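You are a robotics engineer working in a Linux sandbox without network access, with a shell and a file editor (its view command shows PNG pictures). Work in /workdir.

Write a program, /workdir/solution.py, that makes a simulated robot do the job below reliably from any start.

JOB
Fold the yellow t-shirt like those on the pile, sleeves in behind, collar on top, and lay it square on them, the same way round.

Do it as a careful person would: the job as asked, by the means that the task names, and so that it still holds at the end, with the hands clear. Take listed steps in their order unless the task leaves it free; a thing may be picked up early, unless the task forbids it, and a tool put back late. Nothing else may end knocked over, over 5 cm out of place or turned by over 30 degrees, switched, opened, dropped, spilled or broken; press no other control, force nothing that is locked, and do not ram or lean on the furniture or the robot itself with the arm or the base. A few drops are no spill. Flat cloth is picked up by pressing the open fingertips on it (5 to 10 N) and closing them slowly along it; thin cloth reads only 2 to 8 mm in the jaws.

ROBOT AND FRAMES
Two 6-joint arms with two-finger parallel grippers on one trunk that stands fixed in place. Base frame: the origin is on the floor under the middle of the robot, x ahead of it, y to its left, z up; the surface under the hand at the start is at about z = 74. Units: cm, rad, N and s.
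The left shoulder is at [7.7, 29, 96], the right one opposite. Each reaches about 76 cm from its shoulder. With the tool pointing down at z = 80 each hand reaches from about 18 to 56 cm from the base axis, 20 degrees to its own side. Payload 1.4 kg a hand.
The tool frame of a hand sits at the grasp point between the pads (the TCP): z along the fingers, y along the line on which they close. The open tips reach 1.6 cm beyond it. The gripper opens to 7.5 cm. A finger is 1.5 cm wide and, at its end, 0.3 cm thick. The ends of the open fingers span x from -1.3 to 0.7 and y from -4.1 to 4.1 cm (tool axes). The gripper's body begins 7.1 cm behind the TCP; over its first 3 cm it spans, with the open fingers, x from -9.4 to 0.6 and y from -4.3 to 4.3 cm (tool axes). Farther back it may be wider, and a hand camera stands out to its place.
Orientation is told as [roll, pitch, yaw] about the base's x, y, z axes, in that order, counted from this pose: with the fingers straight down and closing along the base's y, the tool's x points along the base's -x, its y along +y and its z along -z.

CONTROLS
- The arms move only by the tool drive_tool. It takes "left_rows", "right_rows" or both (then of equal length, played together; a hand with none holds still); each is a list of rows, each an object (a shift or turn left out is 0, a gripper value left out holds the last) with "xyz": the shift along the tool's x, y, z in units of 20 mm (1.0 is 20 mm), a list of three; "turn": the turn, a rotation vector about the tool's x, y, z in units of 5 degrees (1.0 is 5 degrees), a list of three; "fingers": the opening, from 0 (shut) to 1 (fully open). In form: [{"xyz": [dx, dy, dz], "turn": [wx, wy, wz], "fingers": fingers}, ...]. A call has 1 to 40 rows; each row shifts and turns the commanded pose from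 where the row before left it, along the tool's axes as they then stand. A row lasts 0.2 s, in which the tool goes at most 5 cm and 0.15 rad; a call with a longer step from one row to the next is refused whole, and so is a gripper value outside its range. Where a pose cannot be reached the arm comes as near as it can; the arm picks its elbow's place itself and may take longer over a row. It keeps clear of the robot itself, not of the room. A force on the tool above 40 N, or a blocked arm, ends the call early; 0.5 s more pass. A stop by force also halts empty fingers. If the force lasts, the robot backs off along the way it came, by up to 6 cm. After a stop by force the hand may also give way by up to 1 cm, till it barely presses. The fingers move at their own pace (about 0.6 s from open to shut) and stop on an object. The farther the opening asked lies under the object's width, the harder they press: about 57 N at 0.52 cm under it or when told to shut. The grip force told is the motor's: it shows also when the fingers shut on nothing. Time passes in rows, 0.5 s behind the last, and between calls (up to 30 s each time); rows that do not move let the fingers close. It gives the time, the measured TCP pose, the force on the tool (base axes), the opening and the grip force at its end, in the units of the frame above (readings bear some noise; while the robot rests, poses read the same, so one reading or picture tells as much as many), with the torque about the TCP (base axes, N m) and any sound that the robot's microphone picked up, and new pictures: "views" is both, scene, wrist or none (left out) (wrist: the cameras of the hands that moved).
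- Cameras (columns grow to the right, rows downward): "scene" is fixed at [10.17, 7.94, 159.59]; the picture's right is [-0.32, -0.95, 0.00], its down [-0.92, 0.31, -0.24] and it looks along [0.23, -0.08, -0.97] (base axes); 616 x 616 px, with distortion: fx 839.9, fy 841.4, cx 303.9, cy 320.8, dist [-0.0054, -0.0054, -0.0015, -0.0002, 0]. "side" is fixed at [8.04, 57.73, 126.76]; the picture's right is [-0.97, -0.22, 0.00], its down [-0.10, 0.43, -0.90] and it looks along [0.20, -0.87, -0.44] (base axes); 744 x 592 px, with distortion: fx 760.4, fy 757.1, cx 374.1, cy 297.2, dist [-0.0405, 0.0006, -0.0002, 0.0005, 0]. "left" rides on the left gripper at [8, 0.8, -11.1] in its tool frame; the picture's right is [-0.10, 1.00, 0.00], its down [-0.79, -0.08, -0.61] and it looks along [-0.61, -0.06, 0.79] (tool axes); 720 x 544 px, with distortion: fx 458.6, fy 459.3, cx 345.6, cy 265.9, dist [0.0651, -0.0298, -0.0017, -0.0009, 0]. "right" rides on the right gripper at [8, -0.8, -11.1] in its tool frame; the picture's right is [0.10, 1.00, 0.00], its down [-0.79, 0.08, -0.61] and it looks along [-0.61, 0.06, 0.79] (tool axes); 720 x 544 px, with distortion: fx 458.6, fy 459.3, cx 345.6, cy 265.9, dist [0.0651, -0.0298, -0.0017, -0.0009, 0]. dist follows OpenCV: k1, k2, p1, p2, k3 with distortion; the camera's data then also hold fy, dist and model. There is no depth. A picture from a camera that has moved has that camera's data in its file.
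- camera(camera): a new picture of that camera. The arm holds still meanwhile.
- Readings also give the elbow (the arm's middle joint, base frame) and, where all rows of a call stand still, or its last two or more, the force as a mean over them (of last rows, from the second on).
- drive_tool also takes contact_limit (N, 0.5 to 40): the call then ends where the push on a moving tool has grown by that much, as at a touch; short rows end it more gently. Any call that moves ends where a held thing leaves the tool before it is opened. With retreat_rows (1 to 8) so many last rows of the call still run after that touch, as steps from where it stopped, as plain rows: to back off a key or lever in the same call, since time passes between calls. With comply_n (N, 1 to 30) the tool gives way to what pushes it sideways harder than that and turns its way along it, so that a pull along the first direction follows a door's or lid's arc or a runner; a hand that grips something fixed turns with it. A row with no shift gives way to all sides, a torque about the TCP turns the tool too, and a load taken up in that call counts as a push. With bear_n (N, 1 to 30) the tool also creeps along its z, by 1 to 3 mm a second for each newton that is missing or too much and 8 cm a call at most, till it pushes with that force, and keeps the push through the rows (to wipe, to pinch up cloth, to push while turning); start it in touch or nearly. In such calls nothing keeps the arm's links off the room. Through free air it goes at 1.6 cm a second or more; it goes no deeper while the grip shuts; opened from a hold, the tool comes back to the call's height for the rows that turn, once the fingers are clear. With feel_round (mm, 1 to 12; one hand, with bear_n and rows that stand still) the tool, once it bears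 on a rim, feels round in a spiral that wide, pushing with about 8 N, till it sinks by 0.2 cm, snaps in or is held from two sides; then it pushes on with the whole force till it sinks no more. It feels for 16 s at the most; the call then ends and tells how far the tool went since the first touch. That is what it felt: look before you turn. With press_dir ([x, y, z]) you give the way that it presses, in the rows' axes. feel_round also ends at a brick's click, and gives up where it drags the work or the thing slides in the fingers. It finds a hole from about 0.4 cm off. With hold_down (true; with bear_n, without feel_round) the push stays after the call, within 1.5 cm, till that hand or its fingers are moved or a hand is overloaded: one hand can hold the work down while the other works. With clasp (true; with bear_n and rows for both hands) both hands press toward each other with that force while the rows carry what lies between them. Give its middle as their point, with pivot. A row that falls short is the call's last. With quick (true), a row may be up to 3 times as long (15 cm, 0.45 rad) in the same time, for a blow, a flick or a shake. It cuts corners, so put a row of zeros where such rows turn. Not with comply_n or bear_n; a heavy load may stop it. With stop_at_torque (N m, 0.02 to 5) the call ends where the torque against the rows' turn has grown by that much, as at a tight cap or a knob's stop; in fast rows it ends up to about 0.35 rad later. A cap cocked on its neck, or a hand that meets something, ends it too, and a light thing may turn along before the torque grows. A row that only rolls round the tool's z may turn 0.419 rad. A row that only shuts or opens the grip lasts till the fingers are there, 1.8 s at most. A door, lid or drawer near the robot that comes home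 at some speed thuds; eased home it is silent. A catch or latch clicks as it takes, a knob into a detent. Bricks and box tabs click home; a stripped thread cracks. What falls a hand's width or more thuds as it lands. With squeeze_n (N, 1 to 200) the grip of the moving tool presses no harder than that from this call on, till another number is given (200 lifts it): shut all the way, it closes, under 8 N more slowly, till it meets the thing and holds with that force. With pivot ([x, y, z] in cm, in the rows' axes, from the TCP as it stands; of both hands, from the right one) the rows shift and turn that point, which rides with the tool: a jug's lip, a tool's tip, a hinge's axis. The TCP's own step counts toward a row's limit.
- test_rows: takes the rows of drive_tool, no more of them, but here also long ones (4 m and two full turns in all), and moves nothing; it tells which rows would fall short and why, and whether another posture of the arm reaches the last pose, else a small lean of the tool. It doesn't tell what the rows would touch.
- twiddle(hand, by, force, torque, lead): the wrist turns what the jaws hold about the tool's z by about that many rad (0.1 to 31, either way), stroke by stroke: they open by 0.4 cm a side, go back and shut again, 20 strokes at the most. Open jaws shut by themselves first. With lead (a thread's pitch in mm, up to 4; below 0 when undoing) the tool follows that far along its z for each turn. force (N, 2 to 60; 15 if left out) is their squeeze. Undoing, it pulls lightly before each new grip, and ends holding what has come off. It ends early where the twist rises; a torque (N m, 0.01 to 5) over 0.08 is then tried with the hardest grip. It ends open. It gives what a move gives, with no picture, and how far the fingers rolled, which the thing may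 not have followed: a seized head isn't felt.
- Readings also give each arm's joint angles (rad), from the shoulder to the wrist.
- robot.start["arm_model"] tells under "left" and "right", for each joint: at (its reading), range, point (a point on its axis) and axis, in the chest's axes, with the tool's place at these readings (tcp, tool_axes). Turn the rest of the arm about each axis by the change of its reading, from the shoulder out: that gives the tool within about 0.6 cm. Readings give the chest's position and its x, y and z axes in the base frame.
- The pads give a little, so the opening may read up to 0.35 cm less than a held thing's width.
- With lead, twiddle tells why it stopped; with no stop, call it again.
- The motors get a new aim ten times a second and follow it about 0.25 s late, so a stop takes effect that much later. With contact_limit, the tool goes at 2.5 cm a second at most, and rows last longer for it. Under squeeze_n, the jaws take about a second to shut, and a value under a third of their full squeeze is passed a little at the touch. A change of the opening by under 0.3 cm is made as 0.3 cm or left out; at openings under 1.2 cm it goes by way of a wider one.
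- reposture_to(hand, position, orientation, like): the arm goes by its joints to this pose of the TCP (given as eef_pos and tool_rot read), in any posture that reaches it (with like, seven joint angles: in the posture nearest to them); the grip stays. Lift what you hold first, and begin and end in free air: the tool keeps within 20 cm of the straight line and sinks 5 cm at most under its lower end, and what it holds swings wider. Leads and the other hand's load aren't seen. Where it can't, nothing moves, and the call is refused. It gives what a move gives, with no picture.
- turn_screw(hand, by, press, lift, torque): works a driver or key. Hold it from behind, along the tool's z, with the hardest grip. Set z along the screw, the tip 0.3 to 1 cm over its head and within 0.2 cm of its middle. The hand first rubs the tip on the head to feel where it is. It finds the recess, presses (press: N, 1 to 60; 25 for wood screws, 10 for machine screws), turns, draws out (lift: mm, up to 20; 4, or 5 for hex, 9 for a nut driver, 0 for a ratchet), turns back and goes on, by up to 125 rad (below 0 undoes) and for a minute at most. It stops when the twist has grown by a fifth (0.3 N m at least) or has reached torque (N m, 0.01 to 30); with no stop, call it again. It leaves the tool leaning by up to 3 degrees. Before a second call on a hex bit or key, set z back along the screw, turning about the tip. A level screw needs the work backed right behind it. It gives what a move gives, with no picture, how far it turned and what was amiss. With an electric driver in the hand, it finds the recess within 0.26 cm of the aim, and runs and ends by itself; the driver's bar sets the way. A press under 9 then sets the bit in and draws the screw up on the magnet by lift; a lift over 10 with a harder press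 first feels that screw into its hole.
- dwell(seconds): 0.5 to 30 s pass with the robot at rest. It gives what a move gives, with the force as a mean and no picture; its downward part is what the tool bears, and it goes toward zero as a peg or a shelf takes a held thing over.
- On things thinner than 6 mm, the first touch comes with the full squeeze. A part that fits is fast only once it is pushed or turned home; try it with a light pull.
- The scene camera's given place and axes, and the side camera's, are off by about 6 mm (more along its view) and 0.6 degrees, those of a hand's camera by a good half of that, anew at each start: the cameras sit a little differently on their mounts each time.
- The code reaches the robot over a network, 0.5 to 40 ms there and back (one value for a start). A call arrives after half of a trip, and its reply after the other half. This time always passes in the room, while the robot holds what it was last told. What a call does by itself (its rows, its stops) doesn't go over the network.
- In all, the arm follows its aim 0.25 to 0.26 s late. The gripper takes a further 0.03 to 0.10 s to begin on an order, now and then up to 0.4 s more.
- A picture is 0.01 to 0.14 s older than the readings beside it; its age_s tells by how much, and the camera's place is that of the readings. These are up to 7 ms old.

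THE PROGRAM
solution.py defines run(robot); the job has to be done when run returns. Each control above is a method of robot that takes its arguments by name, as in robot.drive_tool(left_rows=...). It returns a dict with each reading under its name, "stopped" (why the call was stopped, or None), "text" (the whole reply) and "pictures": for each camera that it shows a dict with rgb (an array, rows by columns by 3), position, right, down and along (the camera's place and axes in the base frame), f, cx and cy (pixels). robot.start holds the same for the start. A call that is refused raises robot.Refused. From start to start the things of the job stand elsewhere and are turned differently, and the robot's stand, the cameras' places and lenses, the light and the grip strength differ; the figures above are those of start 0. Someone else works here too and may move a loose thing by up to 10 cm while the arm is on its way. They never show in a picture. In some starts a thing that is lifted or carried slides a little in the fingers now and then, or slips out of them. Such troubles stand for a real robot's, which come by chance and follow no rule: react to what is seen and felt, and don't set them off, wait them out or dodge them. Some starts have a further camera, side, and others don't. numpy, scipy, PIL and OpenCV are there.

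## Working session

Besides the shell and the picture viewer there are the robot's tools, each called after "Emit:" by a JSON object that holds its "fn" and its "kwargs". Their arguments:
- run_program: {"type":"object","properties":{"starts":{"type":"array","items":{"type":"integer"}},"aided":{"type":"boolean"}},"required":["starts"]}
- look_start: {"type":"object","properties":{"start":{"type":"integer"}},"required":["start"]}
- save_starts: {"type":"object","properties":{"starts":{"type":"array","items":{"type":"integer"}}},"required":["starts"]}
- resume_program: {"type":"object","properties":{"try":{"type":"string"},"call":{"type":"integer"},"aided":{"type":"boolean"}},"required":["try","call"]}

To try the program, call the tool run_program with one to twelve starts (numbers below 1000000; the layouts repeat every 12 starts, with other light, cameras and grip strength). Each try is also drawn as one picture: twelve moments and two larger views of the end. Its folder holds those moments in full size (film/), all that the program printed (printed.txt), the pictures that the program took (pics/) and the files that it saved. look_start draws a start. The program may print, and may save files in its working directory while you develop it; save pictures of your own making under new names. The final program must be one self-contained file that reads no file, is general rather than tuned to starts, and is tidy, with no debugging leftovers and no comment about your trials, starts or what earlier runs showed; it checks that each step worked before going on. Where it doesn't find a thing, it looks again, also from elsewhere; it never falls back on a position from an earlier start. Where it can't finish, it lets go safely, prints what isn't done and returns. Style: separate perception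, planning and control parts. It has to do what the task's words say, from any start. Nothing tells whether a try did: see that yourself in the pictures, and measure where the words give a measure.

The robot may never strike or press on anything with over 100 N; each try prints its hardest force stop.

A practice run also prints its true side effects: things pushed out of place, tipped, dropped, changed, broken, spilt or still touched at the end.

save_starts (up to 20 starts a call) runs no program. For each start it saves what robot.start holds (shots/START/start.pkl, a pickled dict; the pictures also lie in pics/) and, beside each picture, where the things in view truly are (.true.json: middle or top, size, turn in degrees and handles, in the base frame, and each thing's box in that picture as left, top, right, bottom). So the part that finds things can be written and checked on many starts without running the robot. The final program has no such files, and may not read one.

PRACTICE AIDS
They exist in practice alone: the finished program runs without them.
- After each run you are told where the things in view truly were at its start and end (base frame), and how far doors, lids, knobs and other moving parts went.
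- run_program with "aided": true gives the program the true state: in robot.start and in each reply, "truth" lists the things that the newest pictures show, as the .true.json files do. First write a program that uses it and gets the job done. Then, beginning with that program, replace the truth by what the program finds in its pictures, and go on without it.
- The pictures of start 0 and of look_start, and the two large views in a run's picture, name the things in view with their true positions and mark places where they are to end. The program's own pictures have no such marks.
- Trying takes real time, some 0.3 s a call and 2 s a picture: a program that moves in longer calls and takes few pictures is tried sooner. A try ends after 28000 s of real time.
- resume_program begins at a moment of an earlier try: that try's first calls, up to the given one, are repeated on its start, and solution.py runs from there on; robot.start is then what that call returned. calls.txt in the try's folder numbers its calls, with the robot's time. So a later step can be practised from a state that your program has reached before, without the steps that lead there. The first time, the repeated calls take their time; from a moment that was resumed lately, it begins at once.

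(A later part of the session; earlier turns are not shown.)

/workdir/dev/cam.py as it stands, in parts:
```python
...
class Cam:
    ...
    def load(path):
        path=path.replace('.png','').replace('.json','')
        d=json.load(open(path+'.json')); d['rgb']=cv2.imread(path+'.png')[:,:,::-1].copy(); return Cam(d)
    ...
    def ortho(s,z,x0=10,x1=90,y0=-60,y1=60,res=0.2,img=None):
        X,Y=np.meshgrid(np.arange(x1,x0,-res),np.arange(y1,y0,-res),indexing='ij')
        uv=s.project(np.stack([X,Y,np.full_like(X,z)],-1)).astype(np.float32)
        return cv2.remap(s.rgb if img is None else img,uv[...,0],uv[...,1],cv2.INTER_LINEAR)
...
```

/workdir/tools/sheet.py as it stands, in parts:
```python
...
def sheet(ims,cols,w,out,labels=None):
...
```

View /workdir/v/a.jpg

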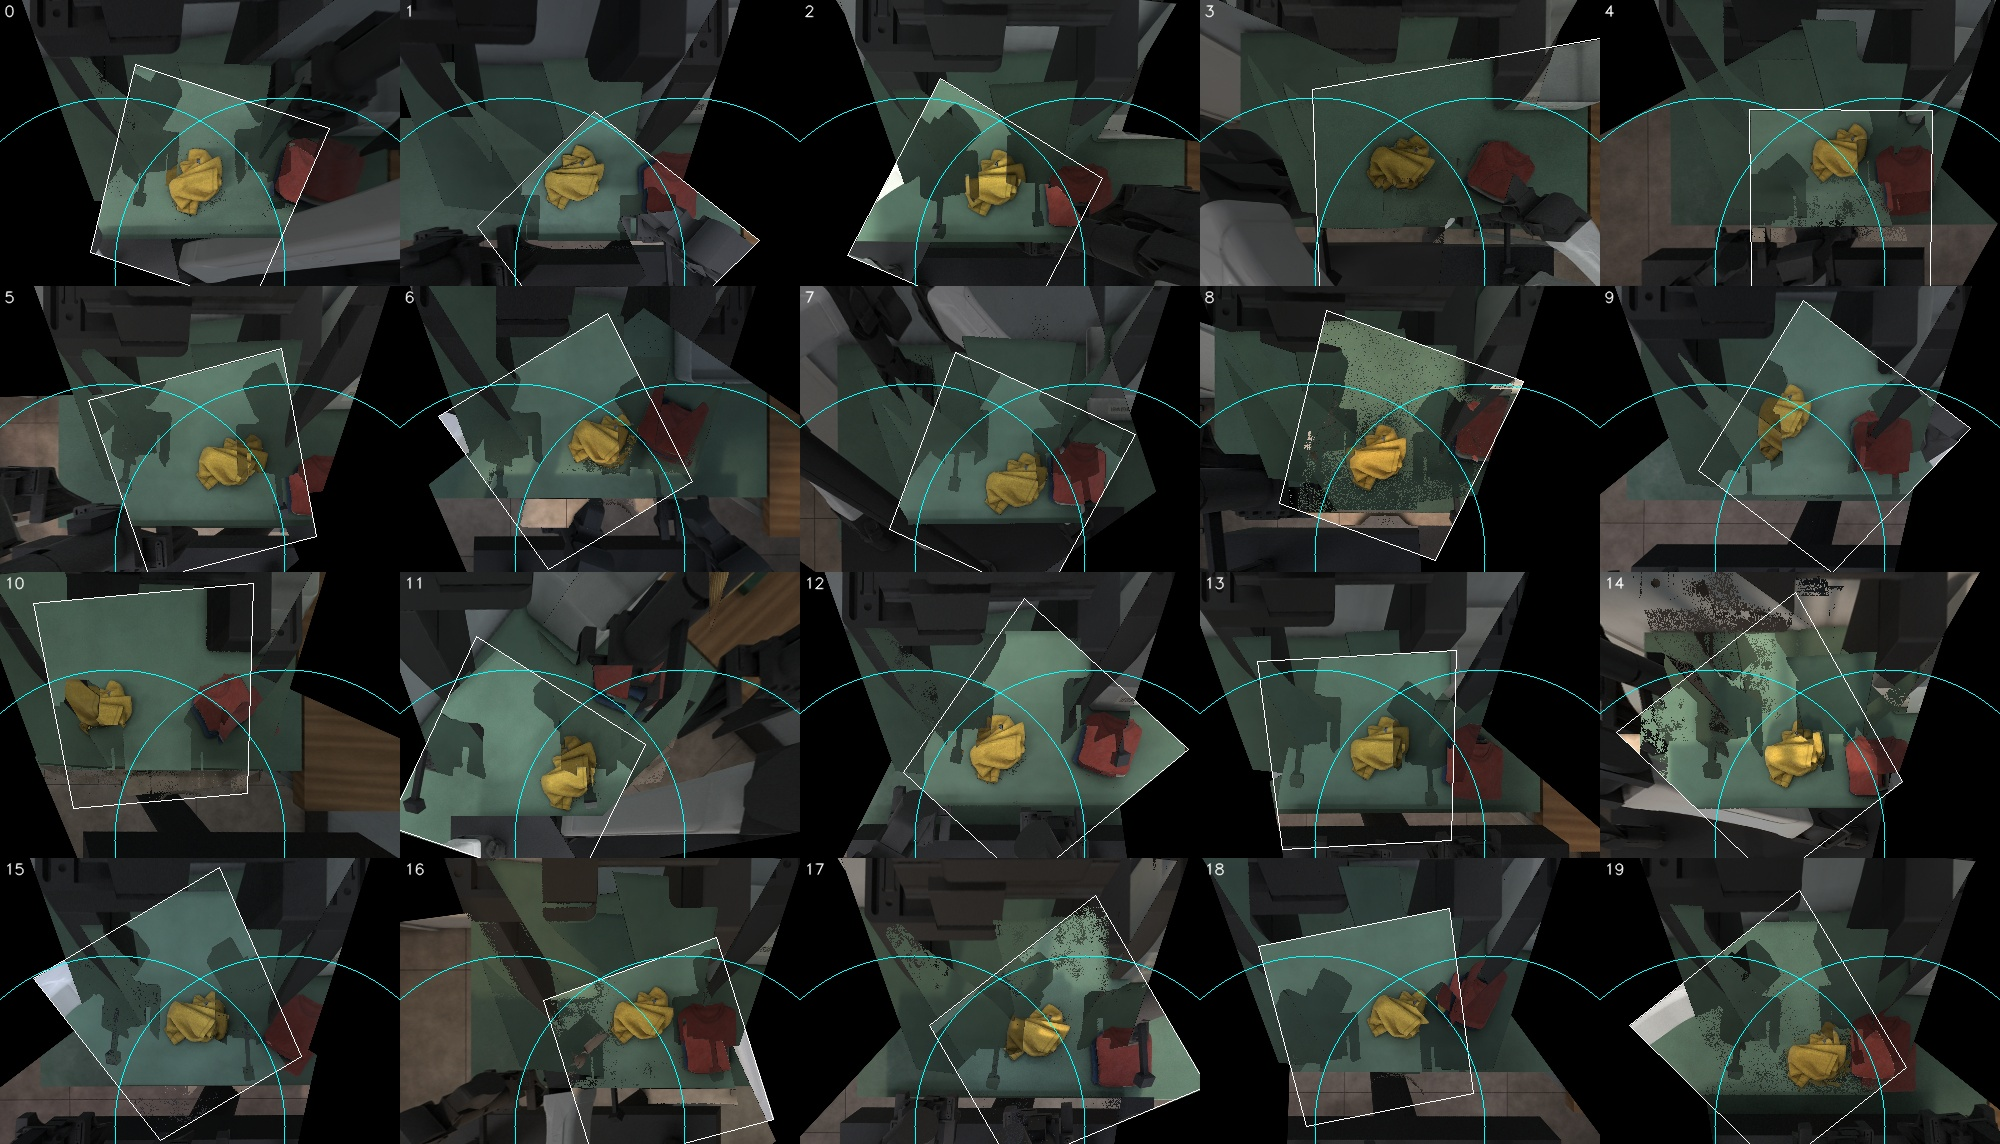

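Emit:
{"fn": "save_starts", "kwargs": {"starts": [20,21,22,23,24,25,26,27,28,29,30,31,32,33,34,35,36,37,38,39]}}

```text
shots/20: start.pkl, pics/000_scene.true.json, pics/000_right.true.json, pics/000_left.true.json, pics/000_side.true.json
shots/21: start.pkl, pics/000_scene.true.json, pics/000_right.true.json, pics/000_left.true.json, pics/000_side.true.json
shots/22: start.pkl, pics/000_scene.true.json, pics/000_right.true.json, pics/000_left.true.json, pics/000_side.true.json
shots/23: start.pkl, pics/000_scene.true.json, pics/000_right.true.json, pics/000_left.true.json, pics/000_side.true.json
shots/24: start.pkl, pics/000_scene.true.json, pics/000_right.true.json, pics/000_left.true.json, pics/000_side.true.json
shots/25: start.pkl, pics/000_scene.true.json, pics/000_right.true.json, pics/000_left.true.json, pics/000_side.true.json
shots/26: start.pkl, pics/000_scene.true.json, pics/000_right.true.json, pics/000_left.true.json, pics/000_side.true.json
shots/27: start.pkl, pics/000_scene.true.json, pics/000_right.true.json, pics/000_left.true.json, pics/000_side.true.json
shots/28: start.pkl, pics/000_scene.true.json, pics/000_right.true.json, pics/000_left.true.json, pics/000_side.true.json
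shots/29: start.pkl, pics/000_scene.true.json, pics/000_right.true.json, pics/000_left.true.json, pics/000_side.true.json
shots/30: start.pkl, pics/000_scene.true.json, pics/000_right.true.json, pics/000_left.true.json, pics/000_side.true.json
shots/31: start.pkl, pics/000_scene.true.json, pics/000_right.true.json, pics/000_left.true.json, pics/000_side.true.json
shots/32: start.pkl, pics/000_scene.true.json, pics/000_right.true.json, pics/000_left.true.json, pics/000_side.true.json
shots/33: start.pkl, pics/000_scene.true.json, pics/000_right.true.json, pics/000_left.true.json, pics/000_side.true.json
shots/34: start.pkl, pics/000_scene.true.json, pics/000_right.true.json, pics/000_left.true.json, pics/000_side.true.json
shots/35: start.pkl, pics/000_scene.true.json, pics/000_right.true.json, pics/000_left.true.json, pics/000_side.true.json
shots/36: start.pkl, pics/000_scene.true.json, pics/000_right.true.json, pics/000_left.true.json, pics/000_side.true.json
shots/37: start.pkl, pics/000_scene.true.json, pics/000_right.true.json, pics/000_left.true.json, pics/000_side.true.json
shots/38: start.pkl, pics/000_scene.true.json, pics/000_right.true.json, pics/000_left.true.json, pics/000_side.true.json
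shots/39: start.pkl, pics/000_scene.true.json, pics/000_right.true.json, pics/000_left.true.json, pics/000_side.true.json
```

Emit:
{"fn": "save_starts", "kwargs": {"starts": [40,41,42,43,44,45,46,47,48,49,50,51,52,53,54,55,56,57,58,59]}}

```text
shots/40: start.pkl, pics/000_scene.true.json, pics/000_right.true.json, pics/000_left.true.json, pics/000_side.true.json
shots/41: start.pkl, pics/000_scene.true.json, pics/000_right.true.json, pics/000_left.true.json, pics/000_side.true.json
shots/42: start.pkl, pics/000_scene.true.json, pics/000_right.true.json, pics/000_left.true.json, pics/000_side.true.json
shots/43: start.pkl, pics/000_scene.true.json, pics/000_right.true.json, pics/000_left.true.json, pics/000_side.true.json
shots/44: start.pkl, pics/000_scene.true.json, pics/000_right.true.json, pics/000_left.true.json, pics/000_side.true.json
shots/45: start.pkl, pics/000_scene.true.json, pics/000_right.true.json, pics/000_left.true.json, pics/000_side.true.json
shots/46: start.pkl, pics/000_scene.true.json, pics/000_right.true.json, pics/000_left.true.json, pics/000_side.true.json
shots/47: start.pkl, pics/000_scene.true.json, pics/000_right.true.json, pics/000_left.true.json, pics/000_side.true.json
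shots/48: start.pkl, pics/000_scene.true.json, pics/000_right.true.json, pics/000_left.true.json, pics/000_side.true.json
shots/49: start.pkl, pics/000_scene.true.json, pics/000_right.true.json, pics/000_left.true.json, pics/000_side.true.json
shots/50: start.pkl, pics/000_scene.true.json, pics/000_right.true.json, pics/000_left.true.json, pics/000_side.true.json
shots/51: start.pkl, pics/000_scene.true.json, pics/000_right.true.json, pics/000_left.true.json, pics/000_side.true.json
shots/52: start.pkl, pics/000_scene.true.json, pics/000_right.true.json, pics/000_left.true.json, pics/000_side.true.json
shots/53: start.pkl, pics/000_scene.true.json, pics/000_right.true.json, pics/000_left.true.json, pics/000_side.true.json
shots/54: start.pkl, pics/000_scene.true.json, pics/000_right.true.json, pics/000_left.true.json, pics/000_side.true.json
shots/55: start.pkl, pics/000_scene.true.json, pics/000_right.true.json, pics/000_left.true.json, pics/000_side.true.json
shots/56: start.pkl, pics/000_scene.true.json, pics/000_right.true.json, pics/000_left.true.json, pics/000_side.true.json
shots/57: start.pkl, pics/000_scene.true.json, pics/000_right.true.json, pics/000_left.true.json, pics/000_side.true.json
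shots/58: start.pkl, pics/000_scene.true.json, pics/000_right.true.json, pics/000_left.true.json, pics/000_side.true.json
shots/59: start.pkl, pics/000_scene.true.json, pics/000_right.true.json, pics/000_left.true.json, pics/000_side.true.json
```

```bash
cd /workdir; cat > dev/t.py <<'E'
import pickle,sys,cv2,numpy as np,json,glob
sys.path.insert(0,'/workdir/dev');sys.path.insert(0,'/workdir/tools')
from cam import *; from sheet import sheet
T=[];L=[]
for s in sorted(range(60),key=lambda s:(s//12,s%12)):
    S=pickle.load(open(f'/workdir/shots/{s}/start.pkl','rb')); P=S['pictures']
    tr={}
    for f in glob.glob(f'/workdir/shots/{s}/pics/*.true.json'):
        d=json.load(open(f)); d=d if isinstance(d,list) else d.get('things',d)
        for t in d: tr[t['name']]=t
    y=tr['yellow t-shirt']; r=[v for k,v in tr.items() if 'folded' in k]; r.sort(key=lambda t:-t['centre'][2])
    oc=np.array(y['own_corners'])
    print(s,s%12,'heap',y['centre'][:2],y['lies_open'],round(np.linalg.norm(oc[0]-oc[3]),1),'|',[t['name'].split()[1] for t in r],r[0]['centre'][:2] if r else '',r[0]['yaw'] if r else '',r[0]['size'] if r else '','|',[(k,v['centre'][:2]) for k,v in tr.items() if 'shirt' not in k],'side' in P, np.round(S['chest position'],0))
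    if s<20: continue
    o=None
    for k in ('side','left','right','scene'):
        if k not in P: continue
        im=Cam(P[k]).ortho(74,0,100,-70,70,0.5)
        hsv=cv2.cvtColor(im,cv2.COLOR_RGB2HSV); ok=(hsv[...,1]>45)&(hsv[...,2]>30)
        if o is None: o=im
        else:
            o[ok|(o.sum(2)==0)]=im[ok|(o.sum(2)==0)]
    px=lambda x,y:(int((70-y)/.5),int((100-x)/.5))
    for y in (30,-30): cv2.circle(o,px(6,y),int(60/.5),(0,255,255),1)
    T.append(o[:,:,::-1].copy());L.append(s)
sheet(T,8,250,'/workdir/v/a.jpg',L)
E
python3 dev/t.py | cut -c1-170
```

```text
0 0 heap [37.7, 0.4] 0.23 15.0 | ['red', 'white', 'blue'] [37.9, -35.3] -109.0 [18.0, 19.9, 2.0] | [] True [-0.  0. 96.]
1 1 heap [38.3, 8.4] 0.23 15.0 | ['red', 'white', 'blue'] [33.9, -22.0] -93.0 [18.0, 19.9, 2.0] | [] True [-0.  0. 96.]
2 2 heap [36.7, 1.5] 0.23 15.0 | ['red', 'white', 'blue'] [31.5, -24.2] -86.0 [18.0, 19.9, 2.0] | [] True [-0. -0. 96.]
3 3 heap [43.5, 0.5] 0.23 15.0 | ['red', 'white', 'blue'] [40.1, -31.5] -122.0 [18.0, 19.9, 2.0] | [] True [ 0. -0. 96.]
4 4 heap [45.9, -14.9] 0.23 15.0 | ['red', 'white', 'blue'] [36.3, -36.4] -85.0 [18.0, 19.9, 2.0] | [] True [ 0.  0. 96.]
5 5 heap [38.1, -11.4] 0.24 15.0 | ['red', 'white', 'blue'] [29.7, -39.1] -88.0 [18.0, 19.9, 2.0] | [] True [-0. -0. 96.]
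6 6 heap [45.7, -0.8] 0.23 15.1 | ['red', 'white', 'blue'] [50.0, -23.7] -111.0 [18.0, 19.9, 2.0] | [] True [-0.  0. 96.]
7 7 heap [30.5, -6.0] 0.23 15.0 | ['red', 'white', 'blue'] [32.5, -25.4] -91.0 [18.0, 19.9, 2.0] | [] True [ 0.  0. 96.]
8 8 heap [40.1, 8.4] 0.23 14.9 | ['red', 'white', 'blue'] [47.6, -25.7] -97.0 [18.0, 19.9, 2.0] | [] True [ 0. -0. 96.]
9 9 heap [52.8, 6.5] 0.23 14.9 | ['red', 'white', 'blue'] [43.4, -25.6] -90.0 [18.0, 19.9, 2.0] | [] True [ 0.  0. 96.]
10 10 heap [50.9, 33.1] 0.23 15.0 | ['red', 'white', 'blue'] [51.7, -7.2] -61.0 [18.0, 19.9, 2.0] | [] True [-0. -0. 96.]
11 11 heap [30.7, 9.6] 0.24 15.0 | ['red', 'white', 'blue'] [59.1, -8.7] -27.0 [18.0, 19.9, 2.0] | [] True [-0.  0. 96.]
12 0 heap [37.7, 0.4] 0.23 15.1 | ['red', 'white', 'blue'] [37.9, -35.3] -109.0 [18.0, 19.9, 2.0] | [] True [-0. -0. 96.]
13 1 heap [38.3, 8.4] 0.23 15.0 | ['red', 'white', 'blue'] [33.9, -22.0] -93.0 [18.0, 19.9, 2.0] | [] True [-0.  0. 96.]
14 2 heap [36.7, 1.5] 0.23 15.0 | ['red', 'white', 'blue'] [31.5, -24.2] -86.0 [18.0, 19.9, 2.0] | [] True [-0.  0. 96.]
15 3 heap [43.5, 0.5] 0.23 15.0 | ['red', 'white', 'blue'] [40.1, -31.5] -122.0 [18.0, 19.9, 2.0] | [] True [ 0.  0. 96.]
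16 4 heap [45.9, -14.9] 0.23 15.0 | ['red', 'white', 'blue'] [36.3, -36.4] -85.0 [18.0, 19.9, 2.0] | [] True [ 0.  0. 96.]
17 5 heap [38.1, -11.4] 0.24 15.0 | ['red', 'white', 'blue'] [29.7, -39.1] -88.0 [18.0, 19.9, 2.0] | [] True [-0.  0. 96.]
18 6 heap [45.7, -0.8] 0.23 15.1 | ['red', 'white', 'blue'] [50.0, -23.7] -111.0 [18.0, 19.9, 2.0] | [] True [-0. -0. 96.]
19 7 heap [30.5, -5.9] 0.23 14.9 | ['red', 'white', 'blue'] [32.6, -25.4] -91.0 [18.0, 19.9, 2.0] | [] True [-0. -0. 96.]
20 8 heap [40.1, 8.4] 0.23 14.9 | ['red', 'white', 'blue'] [47.6, -25.7] -97.0 [18.0, 19.9, 2.0] | [] True [ 0.  0. 96.]
21 9 heap [52.8, 6.5] 0.23 14.9 | ['red', 'white', 'blue'] [43.4, -25.6] -90.0 [18.0, 19.9, 2.0] | [] True [-0.  0. 96.]
22 10 heap [50.9, 33.1] 0.23 15.0 | ['red', 'white', 'blue'] [51.7, -7.2] -61.0 [18.0, 19.9, 2.0] | [] True [-0.  0. 96.]
23 11 heap [30.7, 9.6] 0.24 15.0 | ['red', 'white', 'blue'] [59.1, -8.7] -27.0 [18.0, 19.9, 2.0] | [] True [ 0. -0. 96.]
24 0 heap [37.7, 0.4] 0.23 15.1 | ['red', 'white', 'blue'] [37.9, -35.3] -109.0 [18.0, 19.9, 2.0] | [] True [ 0. -0. 96.]
25 1 heap [38.3, 8.4] 0.23 15.0 | ['red', 'white', 'blue'] [33.9, -22.0] -93.0 [18.0, 19.9, 2.0] | [] True [-0. -0. 96.]
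26 2 heap [36.7, 1.5] 0.23 15.0 | ['red', 'white', 'blue'] [31.5, -24.2] -86.0 [18.0, 19.9, 2.0] | [] True [-0.  0. 96.]
27 3 heap [43.5, 0.5] 0.23 15.0 | ['red', 'white', 'blue'] [40.1, -31.5] -122.0 [18.0, 19.9, 2.0] | [] True [-0. -0. 96.]
28 4 heap [45.9, -14.9] 0.23 15.0 | ['red', 'white', 'blue'] [36.3, -36.4] -85.0 [18.0, 19.9, 2.0] | [] True [-0.  0. 96.]
29 5 heap [38.1, -11.4] 0.24 15.0 | ['red', 'white', 'blue'] [29.7, -39.1] -88.0 [18.0, 19.9, 2.0] | [] True [ 0.  0. 96.]
30 6 heap [45.7, -0.8] 0.23 15.1 | ['red', 'white', 'blue'] [50.0, -23.7] -111.0 [18.0, 19.9, 2.0] | [] True [-0.  0. 96.]
31 7 heap [30.5, -5.9] 0.23 14.9 | ['red', 'white', 'blue'] [32.6, -25.4] -91.0 [18.0, 19.9, 2.0] | [] True [-0.  0. 96.]
32 8 heap [40.1, 8.4] 0.23 14.9 | ['red', 'white', 'blue'] [47.6, -25.7] -97.0 [18.0, 19.9, 2.0] | [] True [ 0.  0. 96.]
33 9 heap [52.8, 6.5] 0.23 14.9 | ['red', 'white', 'blue'] [43.4, -25.6] -90.0 [18.0, 19.9, 2.0] | [] True [ 0. -0. 96.]
34 10 heap [50.9, 33.1] 0.23 15.0 | ['red', 'white', 'blue'] [51.7, -7.2] -61.0 [18.0, 19.9, 2.0] | [] True [ 0.  0. 96.]
35 11 heap [30.7, 9.6] 0.24 15.0 | ['red', 'white', 'blue'] [59.1, -8.7] -27.0 [18.0, 19.9, 2.0] | [] True [ 0.  0. 96.]
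36 0 heap [37.7, 0.4] 0.23 15.0 | ['red', 'white', 'blue'] [37.9, -35.3] -109.0 [18.0, 19.9, 2.0] | [] True [-0. -0. 96.]
37 1 heap [38.3, 8.4] 0.23 15.0 | ['red', 'white', 'blue'] [33.9, -22.0] -93.0 [18.0, 19.9, 2.0] | [] True [ 0.  0. 96.]
38 2 heap [36.7, 1.5] 0.23 15.0 | ['red', 'white', 'blue'] [31.5, -24.2] -86.0 [18.0, 19.9, 2.0] | [] True [ 0. -0. 96.]
39 3 heap [43.5, 0.5] 0.23 15.0 | ['red', 'white', 'blue'] [40.1, -31.5] -122.0 [18.0, 19.9, 2.0] | [] True [ 0. -0. 96.]
40 4 heap [45.9, -14.9] 0.23 15.0 | ['red', 'white', 'blue'] [36.3, -36.4] -85.0 [18.0, 19.9, 2.0] | [] True [-0. -0. 96.]
41 5 heap [38.1, -11.4] 0.24 15.0 | ['red', 'white', 'blue'] [29.7, -39.1] -88.0 [18.0, 19.9, 2.0] | [] True [-0.  0. 96.]
42 6 heap [45.7, -0.8] 0.23 15.1 | ['red', 'white', 'blue'] [50.0, -23.7] -111.0 [18.0, 19.9, 2.0] | [] True [-0. -0. 96.]
43 7 heap [30.5, -5.9] 0.23 14.9 | ['red', 'white', 'blue'] [32.6, -25.4] -91.0 [18.0, 19.9, 2.0] | [] True [-0.  0. 96.]
44 8 heap [40.1, 8.4] 0.23 14.9 | ['red', 'white', 'blue'] [47.6, -25.7] -97.0 [18.0, 19.9, 2.0] | [] True [-0. -0. 96.]
45 9 heap [52.8, 6.5] 0.23 14.9 | ['red', 'white', 'blue'] [43.4, -25.6] -90.0 [18.0, 19.9, 2.0] | [] True [-0.  0. 96.]
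46 10 heap [50.9, 33.1] 0.23 15.0 | ['red', 'white', 'blue'] [51.7, -7.2] -61.0 [18.0, 19.9, 2.0] | [] True [-0. -0. 96.]
47 11 heap [30.7, 9.6] 0.24 15.0 | ['red', 'white', 'blue'] [59.1, -8.7] -27.0 [18.0, 19.9, 2.0] | [] True [-0. -0. 96.]
48 0 heap [37.7, 0.4] 0.23 15.0 | ['red', 'white', 'blue'] [37.9, -35.3] -109.0 [18.0, 19.9, 2.0] | [] True [ 0. -0. 96.]
49 1 heap [38.3, 8.4] 0.23 15.0 | ['red', 'white', 'blue'] [33.9, -22.0] -93.0 [18.0, 19.9, 2.0] | [] True [-0. -0. 96.]
50 2 heap [36.7, 1.5] 0.23 15.0 | ['red', 'white', 'blue'] [31.5, -24.2] -86.0 [18.0, 19.9, 2.0] | [('clothes basket', [63.8, -46.5])] True [ 0.  0. 96.]
51 3 heap [43.5, 0.5] 0.23 15.0 | ['red', 'white', 'blue'] [40.1, -31.5] -122.0 [18.0, 19.9, 2.0] | [] True [-0.  0. 96.]
52 4 heap [45.9, -14.9] 0.23 15.0 | ['red', 'white', 'blue'] [36.3, -36.4] -85.0 [18.0, 19.9, 2.0] | [] True [-0. -0. 96.]
53 5 heap [38.1, -11.4] 0.24 15.0 | ['red', 'white', 'blue'] [29.7, -39.1] -88.0 [18.0, 19.9, 2.0] | [] True [ 0.  0. 96.]
54 6 heap [45.7, -0.8] 0.23 15.1 | ['red', 'white', 'blue'] [50.0, -23.7] -111.0 [18.0, 19.9, 2.0] | [] True [ 0. -0. 96.]
55 7 heap [30.5, -5.9] 0.23 14.9 | ['red', 'white', 'blue'] [32.6, -25.4] -91.0 [18.0, 19.9, 2.0] | [] True [ 0.  0. 96.]
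56 8 heap [40.1, 8.4] 0.23 14.9 | ['red', 'white', 'blue'] [47.6, -25.7] -97.0 [18.0, 19.9, 2.0] | [] True [ 0.  0. 96.]
57 9 heap [52.8, 6.5] 0.23 14.9 | ['red', 'white', 'blue'] [43.4, -25.6] -90.0 [18.0, 19.9, 2.0] | [] True [ 0.  0. 96.]
58 10 heap [50.9, 33.1] 0.23 15.0 | ['red', 'white', 'blue'] [51.7, -7.2] -61.0 [18.0, 19.9, 2.0] | [] True [-0.  0. 96.]
59 11 heap [30.7, 9.6] 0.24 15.0 | ['red', 'white', 'blue'] [59.1, -8.7] -27.0 [18.0, 19.9, 2.0] | [] True [ 0. -0. 96.]
```

View /workdir/v/a.jpg

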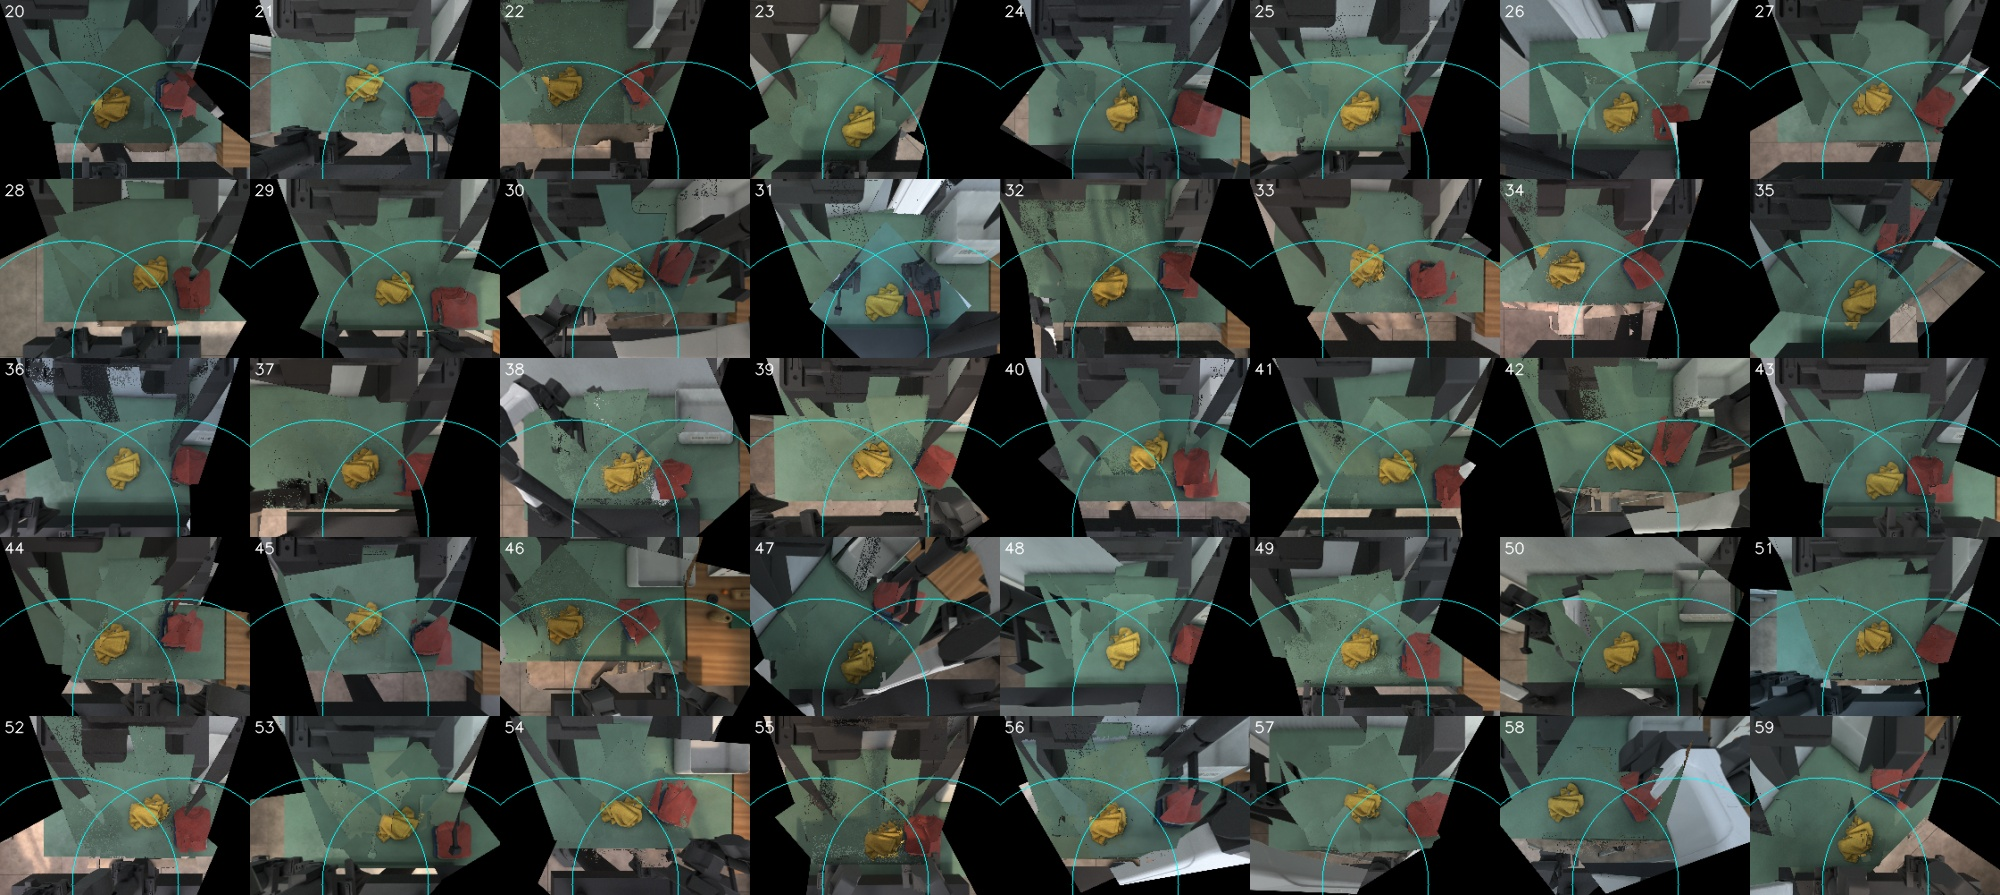

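```bash
cd /workdir; cat > dev/t.py <<'E'
import pickle,sys,cv2,numpy as np
sys.path.insert(0,'/workdir/dev');sys.path.insert(0,'/workdir/tools')
from cam import *; from sheet import sheet
T=[];L=[]
def chroma(im):
    l=np.log(cv2.GaussianBlur(im.astype(np.float32),(0,0),1.5)+4); return l[...,0]-l[...,1],l[...,2]-l[...,1],l[...,1]
H=np.zeros((300,300)); 
for s in range(60):
    S=pickle.load(open(f'/workdir/shots/{s}/start.pkl','rb')); P=S['pictures']
    for k in ('scene','left','right'):
        a,b,g=chroma(P[k]['rgb'])
        H+=np.histogram2d(b.ravel(),a.ravel(),300,[[-2,1],[-1.5,1.5]])[0]
        if s in (8,31,38,55,36,22,45,16,14,28) and k!='left':
            a,b=a[::1],b[::1]
            h=np.histogram2d(b.ravel(),a.ravel(),120,[[-.8,.4],[-.7,.5]])[0]
            T+= [P[k]['rgb'][:,:,::-1].copy()[:544,:616],cv2.applyColorMap(cv2.resize((np.log1p(h)*28).clip(0,255).astype(np.uint8),(616,544),interpolation=0),cv2.COLORMAP_INFERNO)]; L+=[f'{s}{k}','']
cv2.imwrite('/workdir/v/b.jpg',cv2.applyColorMap(cv2.resize((np.log1p(H)*18).clip(0,255).astype(np.uint8),(750,750),interpolation=0),cv2.COLORMAP_INFERNO))
sheet(T,8,230,'/workdir/v/a.jpg',L)
E
python3 dev/t.py
```

```text
(no output)
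```

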